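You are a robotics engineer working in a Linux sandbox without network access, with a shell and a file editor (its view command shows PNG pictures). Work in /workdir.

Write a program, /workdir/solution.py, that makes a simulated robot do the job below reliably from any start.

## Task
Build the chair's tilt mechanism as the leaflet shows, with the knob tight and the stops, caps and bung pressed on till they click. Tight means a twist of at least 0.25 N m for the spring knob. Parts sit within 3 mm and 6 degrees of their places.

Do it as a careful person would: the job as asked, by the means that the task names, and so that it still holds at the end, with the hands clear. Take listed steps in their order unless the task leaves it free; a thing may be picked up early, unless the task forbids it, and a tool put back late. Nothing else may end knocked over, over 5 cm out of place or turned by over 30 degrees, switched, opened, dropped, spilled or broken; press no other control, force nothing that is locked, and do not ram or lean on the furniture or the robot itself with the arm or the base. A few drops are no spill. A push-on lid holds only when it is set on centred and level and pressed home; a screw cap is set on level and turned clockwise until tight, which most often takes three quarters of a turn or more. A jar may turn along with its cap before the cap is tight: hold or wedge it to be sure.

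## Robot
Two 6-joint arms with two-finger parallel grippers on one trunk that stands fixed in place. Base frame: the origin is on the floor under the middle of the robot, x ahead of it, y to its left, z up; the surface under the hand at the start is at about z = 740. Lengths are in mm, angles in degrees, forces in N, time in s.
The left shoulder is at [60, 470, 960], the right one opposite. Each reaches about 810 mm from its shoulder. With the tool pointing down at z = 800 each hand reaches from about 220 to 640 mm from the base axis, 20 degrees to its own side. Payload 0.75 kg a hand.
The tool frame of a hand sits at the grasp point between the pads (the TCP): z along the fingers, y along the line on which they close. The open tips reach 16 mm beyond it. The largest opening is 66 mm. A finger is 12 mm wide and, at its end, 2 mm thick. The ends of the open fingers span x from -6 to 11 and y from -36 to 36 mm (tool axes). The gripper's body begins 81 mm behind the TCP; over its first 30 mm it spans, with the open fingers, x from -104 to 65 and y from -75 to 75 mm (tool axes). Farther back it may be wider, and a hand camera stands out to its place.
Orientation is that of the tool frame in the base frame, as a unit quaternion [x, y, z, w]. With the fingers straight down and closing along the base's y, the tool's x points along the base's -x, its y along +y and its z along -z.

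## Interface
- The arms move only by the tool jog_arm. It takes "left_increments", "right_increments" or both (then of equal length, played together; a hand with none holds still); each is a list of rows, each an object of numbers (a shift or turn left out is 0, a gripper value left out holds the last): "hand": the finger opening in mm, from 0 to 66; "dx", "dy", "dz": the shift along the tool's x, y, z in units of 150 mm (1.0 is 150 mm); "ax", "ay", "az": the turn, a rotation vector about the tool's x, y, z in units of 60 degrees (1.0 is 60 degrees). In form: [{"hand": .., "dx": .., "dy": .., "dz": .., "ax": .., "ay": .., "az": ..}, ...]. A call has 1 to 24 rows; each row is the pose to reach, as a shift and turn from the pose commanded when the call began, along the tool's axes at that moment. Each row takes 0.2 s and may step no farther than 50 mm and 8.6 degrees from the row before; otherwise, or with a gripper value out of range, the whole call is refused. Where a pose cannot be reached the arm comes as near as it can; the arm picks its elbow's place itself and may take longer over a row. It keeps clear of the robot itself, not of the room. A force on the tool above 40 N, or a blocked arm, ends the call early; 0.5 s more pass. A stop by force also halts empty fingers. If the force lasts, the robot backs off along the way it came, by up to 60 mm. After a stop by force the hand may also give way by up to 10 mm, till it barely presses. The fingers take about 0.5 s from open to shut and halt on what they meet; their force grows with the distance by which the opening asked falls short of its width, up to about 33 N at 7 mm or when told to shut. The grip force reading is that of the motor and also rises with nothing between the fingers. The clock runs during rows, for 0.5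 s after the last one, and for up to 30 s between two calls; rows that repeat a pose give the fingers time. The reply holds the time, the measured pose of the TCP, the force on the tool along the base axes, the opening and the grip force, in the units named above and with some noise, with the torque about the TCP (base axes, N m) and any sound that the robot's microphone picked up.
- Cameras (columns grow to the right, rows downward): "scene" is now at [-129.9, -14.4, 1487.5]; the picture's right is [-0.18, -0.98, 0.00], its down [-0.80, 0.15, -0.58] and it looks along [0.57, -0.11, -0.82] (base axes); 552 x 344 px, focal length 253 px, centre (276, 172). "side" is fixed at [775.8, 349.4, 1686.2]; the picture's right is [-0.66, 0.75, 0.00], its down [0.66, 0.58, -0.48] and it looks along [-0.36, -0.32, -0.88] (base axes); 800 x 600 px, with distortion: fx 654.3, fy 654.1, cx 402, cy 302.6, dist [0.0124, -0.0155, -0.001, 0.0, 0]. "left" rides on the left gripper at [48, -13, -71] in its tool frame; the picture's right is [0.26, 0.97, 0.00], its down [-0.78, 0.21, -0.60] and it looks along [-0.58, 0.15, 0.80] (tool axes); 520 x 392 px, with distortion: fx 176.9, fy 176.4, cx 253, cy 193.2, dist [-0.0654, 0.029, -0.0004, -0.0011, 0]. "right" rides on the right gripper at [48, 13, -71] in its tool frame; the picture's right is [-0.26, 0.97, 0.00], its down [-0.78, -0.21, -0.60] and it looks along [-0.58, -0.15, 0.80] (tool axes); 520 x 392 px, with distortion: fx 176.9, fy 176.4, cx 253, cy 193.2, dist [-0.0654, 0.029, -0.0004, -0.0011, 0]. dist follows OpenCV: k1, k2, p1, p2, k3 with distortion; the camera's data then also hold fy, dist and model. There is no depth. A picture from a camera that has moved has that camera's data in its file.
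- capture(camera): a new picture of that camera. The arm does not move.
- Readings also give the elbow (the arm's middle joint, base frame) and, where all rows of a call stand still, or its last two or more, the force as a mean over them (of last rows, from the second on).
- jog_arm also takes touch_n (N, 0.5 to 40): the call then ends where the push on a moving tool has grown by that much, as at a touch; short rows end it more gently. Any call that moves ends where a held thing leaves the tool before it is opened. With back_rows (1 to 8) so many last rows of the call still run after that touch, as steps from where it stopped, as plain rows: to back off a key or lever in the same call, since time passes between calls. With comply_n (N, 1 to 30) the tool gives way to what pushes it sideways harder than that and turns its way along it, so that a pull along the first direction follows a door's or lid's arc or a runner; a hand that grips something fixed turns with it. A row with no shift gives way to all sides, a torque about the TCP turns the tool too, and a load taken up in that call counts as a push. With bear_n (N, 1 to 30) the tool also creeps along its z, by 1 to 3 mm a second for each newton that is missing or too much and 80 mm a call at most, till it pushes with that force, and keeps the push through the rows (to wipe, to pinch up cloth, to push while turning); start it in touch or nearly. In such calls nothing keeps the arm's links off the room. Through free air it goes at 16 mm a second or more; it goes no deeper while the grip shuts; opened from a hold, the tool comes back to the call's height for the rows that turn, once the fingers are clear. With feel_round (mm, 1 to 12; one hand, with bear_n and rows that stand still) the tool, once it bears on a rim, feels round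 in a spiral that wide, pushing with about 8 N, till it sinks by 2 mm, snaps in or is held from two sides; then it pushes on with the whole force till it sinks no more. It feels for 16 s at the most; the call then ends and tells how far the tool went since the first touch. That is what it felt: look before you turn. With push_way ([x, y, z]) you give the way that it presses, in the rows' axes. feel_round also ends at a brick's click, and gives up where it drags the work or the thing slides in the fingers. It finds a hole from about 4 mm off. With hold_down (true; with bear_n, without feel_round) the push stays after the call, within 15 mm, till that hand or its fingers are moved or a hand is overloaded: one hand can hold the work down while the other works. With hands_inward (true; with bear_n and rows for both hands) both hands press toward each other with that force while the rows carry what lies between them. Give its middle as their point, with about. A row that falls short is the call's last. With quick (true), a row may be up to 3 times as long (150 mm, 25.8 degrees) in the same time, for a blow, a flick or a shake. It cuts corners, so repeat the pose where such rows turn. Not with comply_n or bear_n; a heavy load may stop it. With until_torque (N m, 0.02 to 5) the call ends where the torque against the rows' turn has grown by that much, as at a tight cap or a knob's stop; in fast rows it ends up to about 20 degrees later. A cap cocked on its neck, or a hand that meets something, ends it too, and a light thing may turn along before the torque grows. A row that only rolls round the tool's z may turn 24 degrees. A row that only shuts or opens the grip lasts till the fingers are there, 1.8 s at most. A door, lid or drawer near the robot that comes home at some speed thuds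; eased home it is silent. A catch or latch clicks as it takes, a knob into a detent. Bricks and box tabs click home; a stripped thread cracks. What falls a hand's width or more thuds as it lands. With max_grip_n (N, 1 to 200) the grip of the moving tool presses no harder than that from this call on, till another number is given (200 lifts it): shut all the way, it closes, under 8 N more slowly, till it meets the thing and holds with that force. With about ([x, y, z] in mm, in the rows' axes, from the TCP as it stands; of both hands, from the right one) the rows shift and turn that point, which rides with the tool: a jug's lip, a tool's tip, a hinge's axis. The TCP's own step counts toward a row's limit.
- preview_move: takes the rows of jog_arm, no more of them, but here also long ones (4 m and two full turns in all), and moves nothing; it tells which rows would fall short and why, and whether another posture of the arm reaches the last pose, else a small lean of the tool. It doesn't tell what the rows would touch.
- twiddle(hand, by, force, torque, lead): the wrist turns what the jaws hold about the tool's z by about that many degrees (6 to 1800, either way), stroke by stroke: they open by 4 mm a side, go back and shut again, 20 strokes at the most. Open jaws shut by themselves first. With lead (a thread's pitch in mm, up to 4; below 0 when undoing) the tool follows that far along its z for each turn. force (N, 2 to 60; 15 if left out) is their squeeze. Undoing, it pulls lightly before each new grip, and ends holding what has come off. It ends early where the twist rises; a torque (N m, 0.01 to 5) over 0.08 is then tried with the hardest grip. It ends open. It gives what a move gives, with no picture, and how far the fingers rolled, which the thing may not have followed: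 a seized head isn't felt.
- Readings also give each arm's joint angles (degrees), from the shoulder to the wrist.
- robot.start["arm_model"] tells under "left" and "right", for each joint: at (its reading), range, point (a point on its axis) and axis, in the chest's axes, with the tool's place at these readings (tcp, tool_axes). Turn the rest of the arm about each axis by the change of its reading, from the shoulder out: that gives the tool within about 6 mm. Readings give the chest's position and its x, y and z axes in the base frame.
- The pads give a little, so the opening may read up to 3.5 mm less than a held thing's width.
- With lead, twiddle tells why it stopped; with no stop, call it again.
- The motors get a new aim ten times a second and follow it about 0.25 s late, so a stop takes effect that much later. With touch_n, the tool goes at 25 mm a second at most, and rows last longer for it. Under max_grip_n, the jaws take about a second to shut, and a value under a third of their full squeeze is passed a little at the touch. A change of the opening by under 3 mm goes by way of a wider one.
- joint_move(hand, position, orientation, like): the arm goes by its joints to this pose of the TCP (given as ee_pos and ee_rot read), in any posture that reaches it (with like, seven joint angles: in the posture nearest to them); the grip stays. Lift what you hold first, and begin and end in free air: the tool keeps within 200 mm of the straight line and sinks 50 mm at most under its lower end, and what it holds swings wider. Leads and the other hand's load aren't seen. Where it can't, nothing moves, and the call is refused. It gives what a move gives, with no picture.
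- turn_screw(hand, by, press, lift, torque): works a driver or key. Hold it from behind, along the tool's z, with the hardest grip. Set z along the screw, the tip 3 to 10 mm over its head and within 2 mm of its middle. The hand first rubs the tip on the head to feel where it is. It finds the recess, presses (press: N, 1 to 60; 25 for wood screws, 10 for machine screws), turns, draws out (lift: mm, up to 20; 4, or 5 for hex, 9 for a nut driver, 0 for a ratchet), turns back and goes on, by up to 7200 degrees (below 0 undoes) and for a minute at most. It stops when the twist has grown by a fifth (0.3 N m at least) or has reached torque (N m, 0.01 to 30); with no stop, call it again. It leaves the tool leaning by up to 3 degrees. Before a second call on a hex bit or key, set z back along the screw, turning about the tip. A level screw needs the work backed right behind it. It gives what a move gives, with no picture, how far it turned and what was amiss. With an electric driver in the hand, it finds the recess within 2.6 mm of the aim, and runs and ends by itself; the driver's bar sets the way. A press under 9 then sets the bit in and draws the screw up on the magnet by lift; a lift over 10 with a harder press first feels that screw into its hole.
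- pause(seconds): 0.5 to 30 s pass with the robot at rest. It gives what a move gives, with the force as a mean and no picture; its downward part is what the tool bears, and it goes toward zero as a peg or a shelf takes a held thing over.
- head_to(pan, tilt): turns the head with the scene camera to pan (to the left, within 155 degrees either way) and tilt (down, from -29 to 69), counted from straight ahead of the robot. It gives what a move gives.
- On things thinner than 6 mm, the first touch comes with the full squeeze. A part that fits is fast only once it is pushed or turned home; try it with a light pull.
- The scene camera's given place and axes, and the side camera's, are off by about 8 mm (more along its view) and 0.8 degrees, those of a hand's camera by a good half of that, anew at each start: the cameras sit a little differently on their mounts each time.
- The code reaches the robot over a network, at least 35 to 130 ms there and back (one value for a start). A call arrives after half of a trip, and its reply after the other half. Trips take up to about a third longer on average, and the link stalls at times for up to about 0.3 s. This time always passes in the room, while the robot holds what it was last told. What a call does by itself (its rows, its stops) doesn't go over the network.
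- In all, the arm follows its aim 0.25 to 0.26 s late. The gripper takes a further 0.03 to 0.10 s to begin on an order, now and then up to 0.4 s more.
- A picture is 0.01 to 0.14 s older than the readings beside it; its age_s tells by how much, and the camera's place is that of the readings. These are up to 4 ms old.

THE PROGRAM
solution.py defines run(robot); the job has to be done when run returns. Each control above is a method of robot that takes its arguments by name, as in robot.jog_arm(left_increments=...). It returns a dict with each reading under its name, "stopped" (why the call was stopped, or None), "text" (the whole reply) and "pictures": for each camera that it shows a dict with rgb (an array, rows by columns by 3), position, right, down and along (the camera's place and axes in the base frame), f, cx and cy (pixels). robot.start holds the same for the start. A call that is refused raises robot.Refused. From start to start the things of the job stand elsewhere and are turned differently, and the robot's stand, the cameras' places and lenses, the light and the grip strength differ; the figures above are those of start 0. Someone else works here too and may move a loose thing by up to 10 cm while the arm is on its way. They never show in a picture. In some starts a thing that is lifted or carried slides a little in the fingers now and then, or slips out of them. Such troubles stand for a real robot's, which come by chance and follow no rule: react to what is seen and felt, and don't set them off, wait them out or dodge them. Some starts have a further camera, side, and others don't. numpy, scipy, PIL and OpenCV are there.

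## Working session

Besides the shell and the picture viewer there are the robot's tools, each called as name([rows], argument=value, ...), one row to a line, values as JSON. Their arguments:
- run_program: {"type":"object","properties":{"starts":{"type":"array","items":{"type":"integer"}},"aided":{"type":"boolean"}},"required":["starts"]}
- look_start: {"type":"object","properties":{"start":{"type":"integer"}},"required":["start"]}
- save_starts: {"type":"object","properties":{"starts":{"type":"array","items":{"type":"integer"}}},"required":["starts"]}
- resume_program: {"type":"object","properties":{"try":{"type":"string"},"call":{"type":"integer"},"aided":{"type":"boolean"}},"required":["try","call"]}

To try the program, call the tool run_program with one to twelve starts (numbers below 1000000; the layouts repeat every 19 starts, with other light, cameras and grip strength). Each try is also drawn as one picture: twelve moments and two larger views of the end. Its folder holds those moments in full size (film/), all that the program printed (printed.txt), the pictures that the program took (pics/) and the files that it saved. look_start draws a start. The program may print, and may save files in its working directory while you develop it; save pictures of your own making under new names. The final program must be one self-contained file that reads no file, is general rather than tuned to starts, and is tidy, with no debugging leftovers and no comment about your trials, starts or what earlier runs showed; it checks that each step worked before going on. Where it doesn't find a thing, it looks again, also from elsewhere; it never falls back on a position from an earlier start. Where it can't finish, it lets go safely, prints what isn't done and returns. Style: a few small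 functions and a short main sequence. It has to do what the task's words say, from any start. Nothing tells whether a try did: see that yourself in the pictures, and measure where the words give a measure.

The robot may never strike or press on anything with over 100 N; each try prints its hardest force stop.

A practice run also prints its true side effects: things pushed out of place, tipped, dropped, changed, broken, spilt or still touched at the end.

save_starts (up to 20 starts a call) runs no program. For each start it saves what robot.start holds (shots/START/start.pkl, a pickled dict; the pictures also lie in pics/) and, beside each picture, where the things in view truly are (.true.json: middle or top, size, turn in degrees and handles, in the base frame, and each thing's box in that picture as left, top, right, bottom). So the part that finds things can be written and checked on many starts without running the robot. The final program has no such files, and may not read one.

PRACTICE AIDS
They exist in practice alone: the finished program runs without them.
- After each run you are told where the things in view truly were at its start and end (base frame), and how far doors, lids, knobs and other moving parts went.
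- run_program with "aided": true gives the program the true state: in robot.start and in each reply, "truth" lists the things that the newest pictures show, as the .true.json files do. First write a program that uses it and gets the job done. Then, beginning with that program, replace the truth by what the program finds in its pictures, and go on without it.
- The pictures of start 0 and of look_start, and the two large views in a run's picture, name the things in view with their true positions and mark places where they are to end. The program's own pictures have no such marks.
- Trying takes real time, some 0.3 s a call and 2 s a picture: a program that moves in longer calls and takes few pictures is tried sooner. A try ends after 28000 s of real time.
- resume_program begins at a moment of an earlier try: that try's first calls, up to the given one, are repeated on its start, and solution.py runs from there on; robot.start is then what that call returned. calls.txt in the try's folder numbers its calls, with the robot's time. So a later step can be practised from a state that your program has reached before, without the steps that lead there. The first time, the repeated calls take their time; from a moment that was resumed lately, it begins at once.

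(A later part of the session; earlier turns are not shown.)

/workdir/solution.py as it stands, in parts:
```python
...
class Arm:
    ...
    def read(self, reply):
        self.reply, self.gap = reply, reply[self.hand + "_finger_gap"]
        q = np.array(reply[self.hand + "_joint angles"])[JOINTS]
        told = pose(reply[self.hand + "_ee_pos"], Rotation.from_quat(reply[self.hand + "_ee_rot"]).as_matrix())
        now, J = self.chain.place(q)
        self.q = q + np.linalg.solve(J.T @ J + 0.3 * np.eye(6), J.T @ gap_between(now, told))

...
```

```bash
cd /workdir; cat src/arm.py src/dbg.py; cat build.py
```

```text
from parts import *
def say(*a): #dbg
    with open("out.txt", "a") as f: print(*a, file=f) #dbg
import re
from scipy.optimize import least_squares

JOINTS = [0, 1, 3, 4, 5, 6]
PLAY = np.array([0.26, 0.68, 0.42, 0.1, 0.1, 0.2])
SAFE = 910.0
SAG = np.array([0, 0.55, 0, 0, 0, 0])
STIFFNESS = np.array([78, 190, 212, 44, 66, 25.0])


class Trouble(Exception):
    """Something did not go as planned."""


def gap_between(A, B):
    """Shift and turn from A to B along the base axes."""
    return np.r_[B[:3, 3] - A[:3, 3], Rotation.from_matrix(B[:3, :3] @ A[:3, :3].T).as_rotvec(degrees=True)]


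def between(A, B, share):
    d = gap_between(A, B) * share
    return pose(A[:3, 3] + d[:3], to_pose(d)[:3, :3] @ A[:3, :3])


class Chain:
    """An arm's kinematics; joint angles are in degrees."""

    def __init__(self, start, hand):
        model, chest = start["arm_model"][hand], np.array(start["chest position"])
        self.at, self.range = np.array(model["at"])[JOINTS], np.array(model["range"])[JOINTS]
        self.points, self.axes = np.array(model["point"])[JOINTS] + chest, unit(np.array(model["axis"])[JOINTS])
        self.tool = pose(model["tcp"] + chest, Rotation.from_matrix(np.transpose(model["tool_axes"])).as_matrix())

    def place(self, q):
        """The tool's pose, and how it changes with each joint."""
        turns = Rotation.from_rotvec(self.axes * (q - self.at)[:, None], degrees=True).as_matrix()
        R, p, axes, points = np.eye(3), np.zeros(3), np.zeros((6, 3)), np.zeros((6, 3))
        for k, (step, axis, point) in enumerate(zip(turns, self.axes, self.points)):
            axes[k], points[k] = R @ axis, R @ point + p
            R, p = R @ step, p + R @ (point - step @ point)
        T = pose(p, R) @ self.tool
        return T, np.vstack([np.radians(np.cross(axes, T[:3, 3] - points)).T, axes.T])

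    def solve(self, T, q):
        """The joint angles near q that give the pose T, or None."""
        q = np.array(q, float)
        for _ in range(30):
            now, J = self.place(q)
            miss = gap_between(now, T)
            if np.abs(miss).max() < 0.005:
                inside = np.all((q > self.range[:, 0] + 3) & (q < self.range[:, 1] - 3))
                return q if inside else None
            step = np.linalg.solve(J.T @ J + 1e-4 * np.eye(6), J.T @ miss)
            q += step * min(1, 25 / np.abs(step).max())
        return None

    def posture(self, T):
        """Joint angles for the pose T with the elbow up and the wrist bent down, or None."""
        upper, fore, hand = (np.linalg.norm(b - a) for a, b in ((self.points[1], self.points[2]),
                             (self.points[2], self.points[4]), (self.points[4], self.tool[:3, 3])))
        wrist = T[:3, 3] - hand * T[:3, 2] - self.points[1]
        far = np.linalg.norm(wrist)
        if not 150 < far < upper + fore - 5:
            return None
        slope = np.degrees(np.arccos(wrist[2] / far))
        lift = np.degrees(np.arccos((upper ** 2 + far ** 2 - fore ** 2) / (2 * upper * far)))
        drop = np.degrees(np.arccos((fore ** 2 + far ** 2 - upper ** 2) / (2 * fore * far)))
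        shoulder = slope - lift - np.degrees(np.arccos(unit(self.points[2] - self.points[1])[2])) + self.at[1]
        q = np.array([np.degrees(np.arctan2(wrist[1], wrist[0])) * self.axes[0, 2], shoulder, slope + drop - shoulder, 0, 0, 0])
        straight, J = self.place(q)
        F = frame(J[3:, 3], np.cross(J[3:, 4], J[3:, 3]))
        q[3:] = Rotation.from_matrix(F.T @ T[:3, :3] @ straight[:3, :3].T @ F).as_euler("ZYZ", degrees=True)
        q[5] *= np.sign(J[3:, 3] @ J[3:, 5])
        return self.solve(T, q) if q[4] > 12 and abs(q[3]) < 135 else None


def tool_axes(heading, pitch):
    """Fingers that close level, the camera's side toward the heading, and the tips swung that way by pitch."""
    return turn(Z, heading) @ turn(Y, -pitch) @ np.diag([1.0, -1, -1])


class Arm:
    """One arm with its hand camera. Poses are true ones, as far as the readings' errors are known."""

    def __init__(self, robot, hand, sounds):
        self.robot, self.hand, self.side, self.sounds = robot, hand, 1 if hand == "left" else -1, sounds
        self.chain = Chain(robot.start, hand)
        self.read(robot.start)
        self.mount = inv(self.chain.place(self.q)[0]) @ View(robot.start["pictures"][hand]).place
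        self.aim, self.error, self.white, self.busy = self.q + SAG, np.zeros(9), np.ones(3), None

    def read(self, reply):
        self.reply, self.gap = reply, reply[self.hand + "_finger_gap"]
        q = np.array(reply[self.hand + "_joint angles"])[JOINTS]
        told = pose(reply[self.hand + "_ee_pos"], Rotation.from_quat(reply[self.hand + "_ee_rot"]).as_matrix())
        now, J = self.chain.place(q)
        self.q = q + np.linalg.solve(J.T @ J + 0.3 * np.eye(6), J.T @ gap_between(now, told))

    def true(self, q=None, error=None):
        q, error = self.q if q is None else q, self.error if error is None else error
        return pose(error[6:]) @ self.chain.place(q + error[:6])[0]

    def solve(self, T, near):
        q = self.chain.solve(pose(-self.error[6:]) @ T, near + self.error[:6])
        return None if q is None else q - self.error[:6]

    def reach(self, T):
        q = self.solve(T, self.q)
        if q is None:
            raise Trouble("a pose is out of reach")
        return q

    def posture(self, T):
        q = self.chain.posture(pose(-self.error[6:]) @ T)
        return None if q is None else q - self.error[:6]

    def listen(self, reply):
        """Notes the sounds of parts that click on or come off."""
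        self.sounds += re.findall(r"\b(snap|pop)\b", reply["text"])
        return reply

    def jog(self, aims, grip=None, **options):
        """Commands these joint angles, one row each; tells whether they ran through without a stop on torque."""
        back = inv(self.chain.place(self.aim)[0])
        rows = [to_vector(back @ self.chain.place(q)[0]) / (150, 150, 150, 60, 60, 60) for q in aims]
        rows = [dict(zip(("dx", "dy", "dz", "ax", "ay", "az"), map(float, row))) for row in rows]
        if grip is not None:
            rows[0]["hand"] = float(grip)
        self.read(self.listen(self.robot.jog_arm(**{self.hand + "_increments": rows}, **options)))
        self.aim = self.q + SAG if self.reply["stopped"] else np.array(aims[-1])
        if self.reply["stopped"] and not (options and "torque" in self.reply["stopped"]):
            raise Trouble("the %s arm was stopped: %s" % (self.hand, self.reply["stopped"]))
        return not self.reply["stopped"]

    def follow(self, path, grip=None, trust=0.7):
        """Runs along joint angles, leading each joint by its friction, and learns from where it ends."""
        aims, last, lead = [], self.q, self.aim - self.q - SAG
        for q in path:
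            moves = np.clip((np.abs(q - last) - 0.02) / 0.06, 0, 1)
            lead = moves * np.sign(q - last) * PLAY + (1 - moves) * np.clip(lead, -PLAY, PLAY)
            aims.append(q + SAG + lead)
            last = q
        aims = self.subdivide([self.aim] + aims)
        for k in range(0, len(aims), 20):
            rows = aims[k:k + 20]
            self.jog(rows + rows[-1:] * (k + 20 >= len(aims)), grip)
        self.aim = self.aim + trust * (self.q - path[-1])

    def subdivide(self, aims):
        out = []
        for a, b in zip(aims, aims[1:]):
            d = gap_between(self.chain.place(a)[0], self.chain.place(b)[0])
            n = int(max(np.linalg.norm(d[:3]) / 44, np.linalg.norm(d[3:]) / 7.6, np.abs(b - a).max() / 12)) + 1
            out += [a + (b - a) * (k + 1) / n for k in range(n)]
        return out

    def line(self, T, step):
        """Joint angles along the straight way to T, as far as the arm can go, and whether that is all the way."""
        path, A = [self.q], self.true()
        d = gap_between(A, T)
        n = int(max(np.linalg.norm(d[:3]) / step, np.linalg.norm(d[3:]) / 6)) + 1
        for k in range(n):
            q = self.solve(between(A, T, (k + 1) / n), path[-1])
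            if q is None or np.abs(q - path[-1]).max() > 45:
                break
            path.append(q)
        return path, len(path) > n

    def move(self, T, grip=None, within=None, step=30.0, trust=0.7):
        """Goes straight to T, and corrects until it is within so many mm."""
        for _ in range(5):
            path, whole = self.line(T, step)
            if not whole:
                raise Trouble("a pose is out of reach")
            self.follow(path[1:], grip, trust)
            if within is None or np.linalg.norm(gap_between(self.true(), T) * (1, 1, 1, 0.5, 0.5, 0.5)) < within:
                break

    def retreat(self, shift):
        """Goes off by this shift, and upward where the arm cannot."""
        T = pose(shift) @ self.true()
        path = self.line(T, 10)[0]
        self.follow(path + self.climb(path[-1], T[2, 3])[1:])

    def land(self, T, way, at=(0, 0, 0), first=()):
        """Comes up to T along the way, each joint from one side, till this point of the tool lands well."""
        q = self.reach(T)
        back = self.reach(pose(-4 * way) @ T) - q
        back = np.sign(back) * np.maximum(np.abs(back), 0.3)
        for _ in range(4):
            self.follow([*first, q + back, q + back, q + back / 2, q])
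            miss, first = apply(self.true(), at) - apply(T, at), ()
            say('  land', miss)
            if np.linalg.norm(miss - way * (miss @ way) / 2) < 1:
                break

    def roll(self, by, step, **options):
        """Turns the last joint alone."""
        shares = np.linspace(0, by, int(abs(by) / step) + 2)[1:]
        return self.jog([self.aim + (0, 0, 0, 0, 0, share) for share in shares], **options)

    def travel(self, T, grip=None, height=SAFE):
        """Goes up, over by its joints, and down to T."""
        end = self.posture(T)
        if end is None:
            raise Trouble("a pose is out of reach")
        rise, sink = self.climb(self.q, height), self.climb(end, height)
        over = np.linspace(rise[-1], sink[-1], int(np.abs(rise[-1] - sink[-1]).max() / 6) + 2)[1:]
        for q in over[:-1]:
            while self.true(q)[2, 3] < height - 15:
                q[1] -= 1
        self.follow(rise[1:] + list(over) + sink[-2::-1], grip)

    def climb(self, q, height):
        """Joint angles from q up to a height: straight as far as the arm reaches, then by the shoulder."""
        path = [q]
        while self.true(path[-1])[2, 3] < height - 1:
            T = self.true(path[-1])
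            q = self.solve(pose(Z * min(30, height - T[2, 3])) @ T, path[-1])
            smooth = q is not None and np.abs(q - path[-1]).max() < 20
            path.append(q if smooth else path[-1] - (0, 2.5, 0, 0, 0, 0))
        return path

    def push(self, force, q, at=(0, 0, 10), way=None, steps=3):
        """Leans the soft joints beyond the angles q so far that a point of the tool pushes with this force.

        Each joint is also led by its friction, for a move along the way.
        """
        T, J = self.chain.place(q)
        levers = np.degrees(J[:3]) + np.cross(J[3:].T, T[:3, :3] @ at).T
        lean = np.degrees(levers.T @ force / 1000 / STIFFNESS)
        rates = np.linalg.solve(J.T @ J + 1e-3 * np.eye(6), J[:3].T @ unit(force if way is None else way))
        aim = q + SAG + lean + PLAY * np.clip(rates / 0.015, -1, 1)
        self.jog(self.subdivide(list(np.linspace(self.aim, aim, steps + 1))) + [aim])

    def relax(self):
        self.push(np.zeros(3), self.q, steps=2)

    def grip(self, opening):
        self.jog([self.aim], opening)

    def look(self):
        """A picture, with the joint angles and the opening that go with it."""
        view = View(self.listen(self.robot.capture(camera=self.hand))["pictures"][self.hand])
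        view.q, view.gap = self.q, self.gap
        return self.situate(view)

    def situate(self, view):
        look_of.cache_clear()
        view.place, view.white, view.maps = self.true(view.q) @ self.mount, self.white, {}
        view.veils = [(FINGERS[s], inv(self.mount) @ pose(Y * s * view.gap / 2)) for s in (-1, 1)] + [RAIL]
        return view

    def outward(self, spot):
        return heading_of(spot - self.chain.points[1])

    def distance(self, spots):
        """How far the spots are from the shoulder, seen from above."""
        return np.linalg.norm(spots[..., :2] - self.chain.points[1, :2], axis=-1)

    def viewpoint(self, spot, heading, pitch, distance):
        """The tool pose from which the camera has the spot ahead of the fingers."""
        R = tool_axes(heading, pitch)
        return pose(spot - R @ (self.mount[:3, 3] + Z * distance), R)

    def park(self, grip=None):
        T = pose((360, 400 * self.side, 960), tool_axes(-120 * self.side, 0))
        if grip is not None or np.linalg.norm(gap_between(T, self.true())) > 30:
            self.travel(T, grip)

    def fit_mount(self, views):
        """Finds how the camera sits on the hand from the outlines of the fingers."""
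        fingers = {s: finger_model(s, "finger") for s in (-1, 1)}
        shifts, score = grid(*[np.arange(-13.5, 14, 1.5)] * 3), 0
        for view in views[:3]:
            for s in (-1, 1):
                T = inv(self.mount) @ pose(Y * s * view.gap / 2)
                moves = np.tile(T, (len(shifts), 1, 1))
                moves[:, :3, 3] -= shifts @ T[:3, :3].T
                score = score + scan(view, (fingers[s], T), [], moves, 2.5)
        first, nominal = shifts[np.argmax(score)], self.mount

        def mount(x):
            return pose(x[:3]) @ nominal @ to_pose(np.r_[0, 0, 0, x[3:]])

        def finger(view, s):
            return lambda x: inv(mount(x)) @ pose(Y * s * view.gap / 2)

        scenes = [(v, fingers[s], finger(v, s), lambda x, v=v, s=s: [(FINGERS[-s], finger(v, -s)(x))])
                  for v in views for s in (-1, 1)]
        x = fit(scenes, (8, 8, 8, 0.3, 0.3, 0.3), (5, 3, 2, 2), np.r_[first, 0, 0, 0], 1.5)[0]
        self.mount = mount(x)
from arm import *
import pickle, io, base64, zlib, time, resource
np.set_printoptions(precision=1, suppress=True, linewidth=200, legacy='1.25')
RESUME = None


class Tap:
    """Logs every call."""
    def __init__(s, robot):
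        s.r, s.start, s.Refused, s.log, s.n = robot, robot.start, robot.Refused, [], 0
        s.notes, s.seen, s.base = [], [], 0
        s.note(robot.start)
    def note(s, out):
        if out.get('truth'): s.seen = out['truth']
    def __getattr__(s, name):
        def call(**k):
            out = getattr(s.r, name)(**k)
            s.n += 1
            with open('log.stream', 'ab') as f: pickle.dump((name, k, out if name == 'capture' else {a: b for a, b in out.items() if a != 'pictures'}), f)
            s.note(out)
            return out
        return call
    def save(s):
        pickle.dump((s.start, s.base), open('start.pkl', 'wb'))
        pickle.dump(s.notes, open('notes.pkl', 'wb'))


def thing(truth, name, near=None):
    L = [t for t in truth if t['name'] == name]
    if near is not None: L.sort(key=lambda t: np.linalg.norm(np.array(t['centre'][:2]) - near[:2]))
    return L[0] if L else None



def extra(reply):
    return [l for l in reply['text'].split('\n') if l and not l.startswith(('left_', 'right_', 'chest', 'head pan', 'time_s', 'left joints', 'right joints', 'stops so far'))]


def checkpoint(tap, state, label=''):
    names = {id(v): k for k, v in globals().items() if isinstance(v, type)}
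    class P(pickle.Pickler):
        def persistent_id(s, o):
            if o is tap: return 'robot'
            if isinstance(o, type) and id(o) in names: return names[id(o)]
            if isinstance(o, dict) and 'pictures' in o: return 'reply'
    b = io.BytesIO(); P(b).dump((tap.n, state))
    open('state_%d.pkl' % tap.n, 'wb').write(b.getvalue())
    tap.save()
    say('CHECKPOINT', tap.n, label, 'cpu', round(time.process_time()), 'mb', resource.getrusage(0).ru_maxrss // 1024, time.strftime('%H:%M'))


def restore(tap):
    class U(pickle.Unpickler):
        def persistent_load(s, k):
            return tap if k == 'robot' else tap.start if k == 'reply' else globals()[k]
    tap.n, state = U(io.BytesIO(zlib.decompress(base64.b64decode(RESUME)))).load()
    tap.base = tap.n
    return state
"""build.py MAIN [RUN:CALL] [final]"""
import sys, re, base64, zlib
args = sys.argv[1:]
final = 'final' in args
res = [a for a in args if ':' in a]
extra = [a for a in args if ':' not in a and a != 'final']
mods = [m for m in 'geo edge parts arm dbg survey find plan hands job'.split() if not (final and m == 'dbg')]
import os
mods = [m for m in mods if os.path.exists(f'/workdir/src/{m}.py')] + extra
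imports, body = [], []
for m in mods:
    keep = []
    for l in open(f'/workdir/src/{m}.py').read().split('\n'):
        if re.match(r'from \w+ import \*', l): continue
        if final and (re.match(r'\s*(say|noted|checkpoint|verify|\w+\.note)\(', l) or l.endswith('#dbg')): continue
        if re.match(r'(import |from \S+ import )', l):
            if l not in imports: imports.append(l)
        elif l == 'RESUME = None' and res:
            run, call = res[0].split(':')
            keep.append('RESUME = %r' % base64.b64encode(zlib.compress(open(f'/workdir/runs/{run}/state_{call}.pkl', 'rb').read())).decode())
        else: keep.append(l)
    body.append('\n'.join(keep).strip('\n'))
head = open('/workdir/src/head.txt').read() if os.path.exists('/workdir/src/head.txt') else ''
open('/workdir/solution.py', 'w').write(head + '\n'.join(sorted(imports, key=lambda l: (l.startswith('from'), l))) + '\n\n' + '\n\n\n'.join(body) + '\n')
```

```bash
cd /workdir; cat src/parts.py src/plan.py; python build.py aid y2; python -c "import ast;ast.parse(open('solution.py').read())"; cat tmp/o.py
```

```text
from edge import *

TABLE, TRAY, CRADLE = 740.0, 752.0, 776.0
PEGS = [(-19, -72, 0), (19, -72, 0), (12, 90, 0)]
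PIVOT, STUD = np.array([0, -10, 30.0]), np.array([0, 46, 0.0])


def plate_model():
    solids = [box((-75, 75), (-110, 110), (0, 4), "dark"), Rod(4.8, 4, 58, "veil", STUD),
              Rod(5, 58, 91, "steel", STUD), Rod((5, 4), 91, 92, "steel", STUD)]
    solids += [Rod(4, 0, 4, None, (x, y, 0)) for x in (-60, 60) for y in (-95, 95)]
    solids += [Rod(2.5, 11.5, 11.8, "steel", peg) for peg in PEGS]
    for x in (-1, 1):
        solids += [box((31.3 * x, 45.1 * x), (-26, 6), (4, 19), "dark"),
                   Rod(16, 31.3 * x, 45.1 * x, "dark", PIVOT, X), Rod(8.3, 31.3 * x, 45.1 * x, None, PIVOT, X)]
    return solids


def rocker_model():
    barrel, socket = (0, -56, 14), (0, -107, 0)
    return [box((-30, 30), (-132, -68.4), (0, 28), "steel"), box((-26, 26), (-68.4, 54), (0, 7), "steel"),
            Rod(13.8, -30, 30, "steel", barrel, X), Rod(18, 28, 50, "steel", socket), Rod(14, 28, 50, None, socket),
            Rod(5.8, 0, 7, None), box((-30, 30), (-112, -104), (10, 18), None), Rod(5.2, -30, 30, None, barrel, X)]


def cap_model(radius, height, bore, paint):
    return [Rod((radius - 0.7, radius), 0, 0.7, paint), Rod(radius, 0.7, height - 0.9, paint),
            Rod((radius, radius - 0.9), height - 0.9, height, paint), Rod(bore, 0, height - 4, None)]


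def finger_model(side, paint):
    wedge = [(x, y, 16) for x in (8.5, -1.6) for y in (0, 0.3)] + grid((19.9, -17.4), (3.9, 21.4), (-36,)).tolist()
    root = [(x, y, z) for y in (4, 24.5) for x, z in ((20, -36), (-17.4, -36), (27, -56), (21, -80), (-22, -80), (-22, -52))]
    return [Block(np.multiply(wedge, (1, side, 1)), paint), Block(np.multiply(root, (1, side, 1)), "veil"),
            Rod(13.5, 4.5 * side, 24.5 * side, "veil", (14.8, 0, -51.2), Y)]


MODELS = {
    "plate": plate_model(),
    "rocker": rocker_model(),
    "stop": cap_model(8.6, 12, 2.6, "yellow"),
    "bush": [Rod((7.1, 7.85), 0, 1, "white"), Rod(7.85, 1, 14, "white"), Rod(11.85, 14, 22, "white"), Rod(5.2, 0, 22, None)],
    "pin": [Rod((3.4, 4.9), 0, 3, "brass"), Rod(4.9, 3, 122, "brass"), Rod(9.55, 122, 137, "brass")],
    "pin cap": cap_model(10.1, 18, 5.2, "red"),
    "lever": [Rod((2.6, 3.6), 0, 2, "steel"), Rod(3.6, 2, 152, "steel"), Rod(6.5, 73, 77, "steel"),
              box((-6, 6), (-15.3, 15.3), (151, 198), "dark")],
    "lever cap": cap_model(8.1, 18, 3.8, "blue"),
    "seat": [Rod(18.4, 0, 6.5, "brass"), Rod(10.2, 6.5, 12, "brass"), Rod(5.5, 0, 12, None)],
    "spring": [Rod((13.9, 15.1), 0, 1.7, "green"), Rod(15.1, 1.7, 42.3, "green"), Rod((15.1, 13.9), 42.3, 44, "green"),
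               Rod(11.5, 0, 44, None)],
    "washer": [Rod(18.2, 0, 5, "white"), Rod(5.8, 0, 5, None)],
    "knob": [Rod(20, 0, 14, "dark"), Rod(23.6, 14, 31, "dark"), Rod((23.6, 21.6), 31, 33, "dark")],
    "bung": [Rod(13.7, 0, 13, "orange"), Rod(18, 13, 25, "orange")],
}
FINGERS = {side: finger_model(side, "veil") for side in (-1, 1)}
RAIL = ([box((-40, 40), (8, 30), (5, 10), "veil")], np.eye(4))


def corners(name):
    return np.vstack([apply(s.place, s.corners) for s in MODELS[name] if s.paint])


def middle(name):
    return (corners(name).min(0) + corners(name).max(0)) / 2


def skin(name):
    """Points all over the part."""
    return np.vstack([apply(s.place, s.edges(1000 * X, 8)[:, :3]) for s in MODELS[name] if s.paint])


def shell(low, high, step):
    """Points on the walls between two level rectangles, each given as (x from, x to, y from, y to, z)."""
    points = []
    for x0, x1, y0, y1, z in np.linspace(low, high, int(abs(high[4] - low[4]) / step) + 2):
        xs, ys = (np.linspace(a, b, int(abs(b - a) / step) + 2) for a, b in ((x0, x1), (y0, y1)))
        points += [grid(xs, (y0, y1), (z,)), grid((x0, x1), ys, (z,))]
    return np.unique(np.vstack(points), axis=0)


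FINGER_SHELL = np.vstack([shell((-1.6, 8.5, 0, 2, 16), (-17.4, 20, 3.9, 21.4, -36), 4),
                          shell((-22, 28, 4, 24.5, -42), (-22, 28, 4, 24.5, -80), 7)])
BODY_SHELL = np.vstack([shell((-35, 35, -75, 75, -81), (-35, 35, -75, 75, -150), 14),
                        shell((-104, -35, -25, 25, -103), (-104, -35, -25, 25, -150), 14),
                        shell((30, 66, -35, 35, -66), (30, 66, -35, 35, -110), 12),
                        grid(np.arange(-35, 36, 7), np.linspace(-75, 75, 22), [-81]),
                        grid(np.linspace(-104, -35, 11), np.linspace(-25, 25, 8), [-103]),
                        grid(np.linspace(30, 66, 6), np.arange(-35, 36, 7), [-66])])


def hand_model(opening):
    fingers = [Block(s.corners + side * opening / 2 * Y, "veil") for side in (-1, 1) for s in FINGERS[side][:2]]
    return fingers + [box((-35, 35), (-75, 75), (-210, -81), "veil"), box((-104, -35), (-25, 25), (-150, -103), "veil"),
                      box((30, 66), (-35, 35), (-110, -66), "veil")]


def hand_shell(openings):
    finger = np.vstack([FINGER_SHELL + Y * opening / 2 for opening in np.ravel(openings)])
    return np.vstack([finger, finger * (1, -1, 1), BODY_SHELL])


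class Kind:
    """How a part is handled. It goes in along its -z, with the end at its origin first.

    spot: where the pads take it; width: its width there; beyond: how far the tips pass that spot;
    entry: how far from its place it meets the rim that it must pass; force: the hardest push that it may need;
    leans: the angles between tool and part for fitting it, the best one first; tilts: how it can rest;
    support: what the other hand does meanwhile; spins: the turns about its z that leave it the same, if it is
    not round; stage: how far from its place a rod is taken anew, and where; bore: the radius of a blind hole.
    """

    def __init__(self, spot, width, beyond, entry, force, leans, tilts, support=None, spins=None, stage=None, bore=0, clicks=False):
        self.spot, self.width, self.beyond, self.entry, self.force = np.array(spot, float), width, beyond, entry, force
        self.leans, self.tilts, self.support, self.spins, self.stage, self.bore = leans, tilts, support, spins, stage, bore
        self.clicks = clicks


DOWN, LEVEL = (15, 0, 5, 10, 20, 25, 30, 35), (-55, -45, -50, -60, -65)
KINDS = {
    "stop": Kind((0, 0, 8), 17, 4.5, 8, 6, DOWN, (0, 90), bore=2.6, clicks=True),
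    "rocker": Kind((0, -107, 41), 36, 9, 76, 8, DOWN, (0,), spins=(0,)),
    "bush": Kind((0, 0, 21), 23.7, 4, 13.5, 8, LEVEL, (0, 82, 180), "brace"),
    "pin": Kind((0, 0, 80), 10, 5, 122, 8, (-50, *LEVEL), (88,), "back", stage=(54, 132)),
    "pin cap": Kind((0, 0, 13), 20, 3, 15, 8, LEVEL, (0, 90), "back", bore=5.2, clicks=True),
    "lever": Kind((0, 0, 55), 7, 5, 74.5, 8, (-50, *LEVEL), (89,), "brace", spins=(0, 180), stage=(32, 90)),
    "lever cap": Kind((0, 0, 13), 16, 2, 14.5, 8, LEVEL, (0, 90), "back", bore=3.8, clicks=True),
    "seat": Kind((0, 0, 4.5), 37, 3, 69, 6, DOWN, (0, 180)),
    "spring": Kind((0, 0, 30), 30.5, 10, 8.5, 6, DOWN, (0, 90)),
    "washer": Kind((0, 0, 3), 36.4, 3.5, 18.5, 6, DOWN, (0,)),
    "knob": Kind((0, 0, 24), 47, 9, 14, 4, (0,), (0, 89, 180)),
    "bung": Kind((0, 0, 20), 36, 4.5, 13, 6, DOWN, (0, 65, 180), clicks=True),
}


def sideways(x, y, side):
    return pose((x, y, PIVOT[2]), frame(side * X, Z))


STEPS = [("stop", pose(np.add(peg, 4 * Z))) for peg in PEGS] + [
    ("rocker", pose(STUD + 16 * Z)),
    ("bush", sideways(31.1, PIVOT[1], 1)),
    ("bush", sideways(-31.1, PIVOT[1], -1)),
    ("pin", sideways(-69, PIVOT[1], 1)),
    ("pin cap", sideways(-53.1, PIVOT[1], -1)),
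    ("lever", sideways(44.5, -62, -1)),
    ("lever cap", sideways(30, -62, 1)),
    ("seat", pose(STUD + 23 * Z)),
    ("spring", pose(STUD + 29.5 * Z)),
    ("washer", pose(STUD + 73.5 * Z)),
    ("knob", pose(STUD + 78.5 * Z)),
    ("bung", pose(PIVOT + (0, -51, 23))),
]
from find import *

GROUND = ([box((0, 1200), (-900, 900), (TABLE - 30, TABLE), "")], np.eye(4))


class Part:
    """A part with its pose, if it was found; sure tells whether that pose can be gone by."""

    def __init__(self, name, place, sure=False):
        self.name, self.kind, self.place, self.sure = name, KINDS[name], place, sure

    def middle(self):
        return apply(self.place, middle(self.name))


class Plan:
    """An arm, its grasp in the part's frame, and the pose that it brings the part to."""

    def __init__(self, cost, arm, grasp, goal):
        self.cost, self.arm, self.grasp, self.goal = cost, arm, grasp, goal


def grasp(name, spin, lean, short=0):
    """The tool's pose in the part's frame. The knob is held on the wrist's axis, the others between the tips."""
    kind = KINDS[name]
    return pose(kind.spot, tool_axes(spin, lean)) @ pose((0 if name == "knob" else -3.3, 0, kind.beyond - 16 - short))


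def strain(arm, T):
    """How awkward a pose is for the arm; infinite if it is out of reach."""
    q = arm.posture(T)
    if q is None:
        return np.inf
    return np.sum(np.maximum((30 - q[4], abs(q[3]) - 70, abs(q[5]) - 150, 50 - q[2], q[1] - 56), 0) / (12, 30, 12, 10, 2))


def crowding(T, openings, bodies):
    """How near the hand comes to the bodies; infinite if it meets one."""
    points = apply(T, hand_shell(openings))
    gaps = np.array([clearance(points, body) for body in bodies])
    return np.inf if gaps.min() < -0.5 else np.sum(6 * np.exp(-gaps / 3.5))


def ways_to_hold(arm, name, place, opening, bodies, clear_of, leans):
    """For each (spin, lean) with which the arm can hold the part there and get clear: its cost, and how short it must be."""
    kind, ways = KINDS[name], {}
    bodies = [b for b in bodies if clearance(apply(place, kind.spot)[None], b, 190) < 190]
    first = 0 if kind.spins or abs(place[2, 2]) > 0.999 else heading_of(place[2])
    for spin in (0, 180) if kind.spins else first + np.arange(0, 360, 15):
        for lean in leans:
            T = place @ grasp(name, spin, lean)
            cost = 8 * abs(T[2, 1]) + strain(arm, T) if T[2, 2] < -0.55 and abs(T[2, 1]) < 0.55 else np.inf
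            cost += strain(arm, clear_of(T)) if cost < np.inf else 0
            for short in np.arange(0, kind.beyond, 2) if cost < np.inf else ():
                crowd = crowding(T @ pose(-short * Z), (kind.width, opening), bodies)
                if crowd < np.inf:
                    ways[spin, lean] = cost + crowd + short, short
                    break
    return ways


def pairings(arm, part, goal, rise, bodies, leans, slack):
    """All ways to take the part and have it at the goal, where it may be askew by the slack."""
    kind = part.kind
    puts = ways_to_hold(arm, part.name, goal, kind.width + 8, bodies, lambda T: pose(rise) @ T, leans)
    picks = ways_to_hold(arm, part.name, part.place, min(kind.width + 12, 66), bodies, lambda T: T @ pose(-60 * Z),
                         {wrapped(lean + more) for _, lean in puts for more in range(-slack, slack + 1, 5)})
    return [(a + b + abs(wrapped(lean - lean2)) / 8, spin, lean, max(short, short2), spin2, lean2)
            for (spin, lean), (a, short) in picks.items() for (spin2, lean2), (b, short2) in puts.items()
            if abs(wrapped(lean - lean2)) <= slack and (not kind.spins or (spin2 - spin) % 360 in kind.spins)]


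def plan_fitting(arm, part, goal, bodies):
    """The best way to take the part and fit it with this arm, or None."""
    kind = part.kind
    out = kind.stage[0] if kind.stage else 0
    ways = pairings(arm, part, goal @ pose(out * Z), (kind.entry + 12 - out) * goal[:3, 2], bodies, set(kind.leans), 0)
    if not ways:
        return None
    cost, spin, lean, short, spin2, _ = min((way[0] + abs(way[2] - kind.leans[0]) / 12, *way[1:]) for way in ways)
    return Plan(cost, arm, grasp(part.name, spin, lean, short), goal @ flat(0, 0, spin2 - spin))


def plan_laying(arm, part, rest, bodies):
    """The best way to take the part and let it come to this rest, or None."""
    ways = pairings(arm, part, rest, 45 * Z, bodies, range(-180, 180, 10), 20)
    if not ways:
        return None
    cost, spin, lean, short, spin2, lean2 = min(ways)
    G, points = grasp(part.name, spin, lean, short), corners(part.name)
    goal = rest @ grasp(part.name, spin2, lean2, short) @ inv(G)
    return Plan(cost, arm, G, pose((apply(rest, points)[:, 2].min() - apply(goal, points)[:, 2].min()) * Z) @ goal)


def fingertip_pose(point, heading, pitch):
    return pose(point, tool_axes(heading, pitch)) @ pose((-3.3, 0, -16))
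"""o.py RUN [from step] [to step] [level]"""
import sys,re
lo=int(sys.argv[2]) if len(sys.argv)>2 else -1;hi=int(sys.argv[3]) if len(sys.argv)>3 else 99;lv=int(sys.argv[4]) if len(sys.argv)>4 else 0
k=-1;line=''
for l in open(f'/workdir/runs/{sys.argv[1]}/out.txt'):
    l=re.sub(r'array\(|\)|np\.\w+\(','',l.rstrip());l=re.sub(r'(\d)\.(?=[ \],])',r'\1',l);l=re.sub(r'(\.\d\d)\d+',r'\1',l);l=re.sub(r'\s+',' ',l).replace('[ ','[').replace(' ]',']').replace('-0 ','0 ').replace('-0]','0]').strip()
    if l.startswith('====='):
        k=int(l.split()[1])
        if 'secure' in l or 'survey' in l: continue
    if not lo<=k<=hi or l.startswith('CHECK'): continue
    w=l.split()[0] if l else ''
    if w=='land' and lv<3: continue
    if re.match(r'u\d+$|L$',w):
        if lv>=1: line+=' '+w+re.sub(r' \[\] #\d+','',l[len(w):]).replace(' [','[',1)
        elif w=='L': line+='L'
        else: line+='u'
        continue
    if lv<2 and (l.startswith(('plate [','held ','first ','second ','grasp ','plate at','seated','true ')) ): continue
    if line: print('   ',line);line=''
    print(l[:190])
if line: print('   ',line)
```

```bash
cd /workdir; (nohup sh -c 'for i in $(seq 1 200); do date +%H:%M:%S; free -m | sed -n 2p; uptime; sleep 30; done' > tmp/mem.txt 2>&1 &)
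```

```text
(no output)
```

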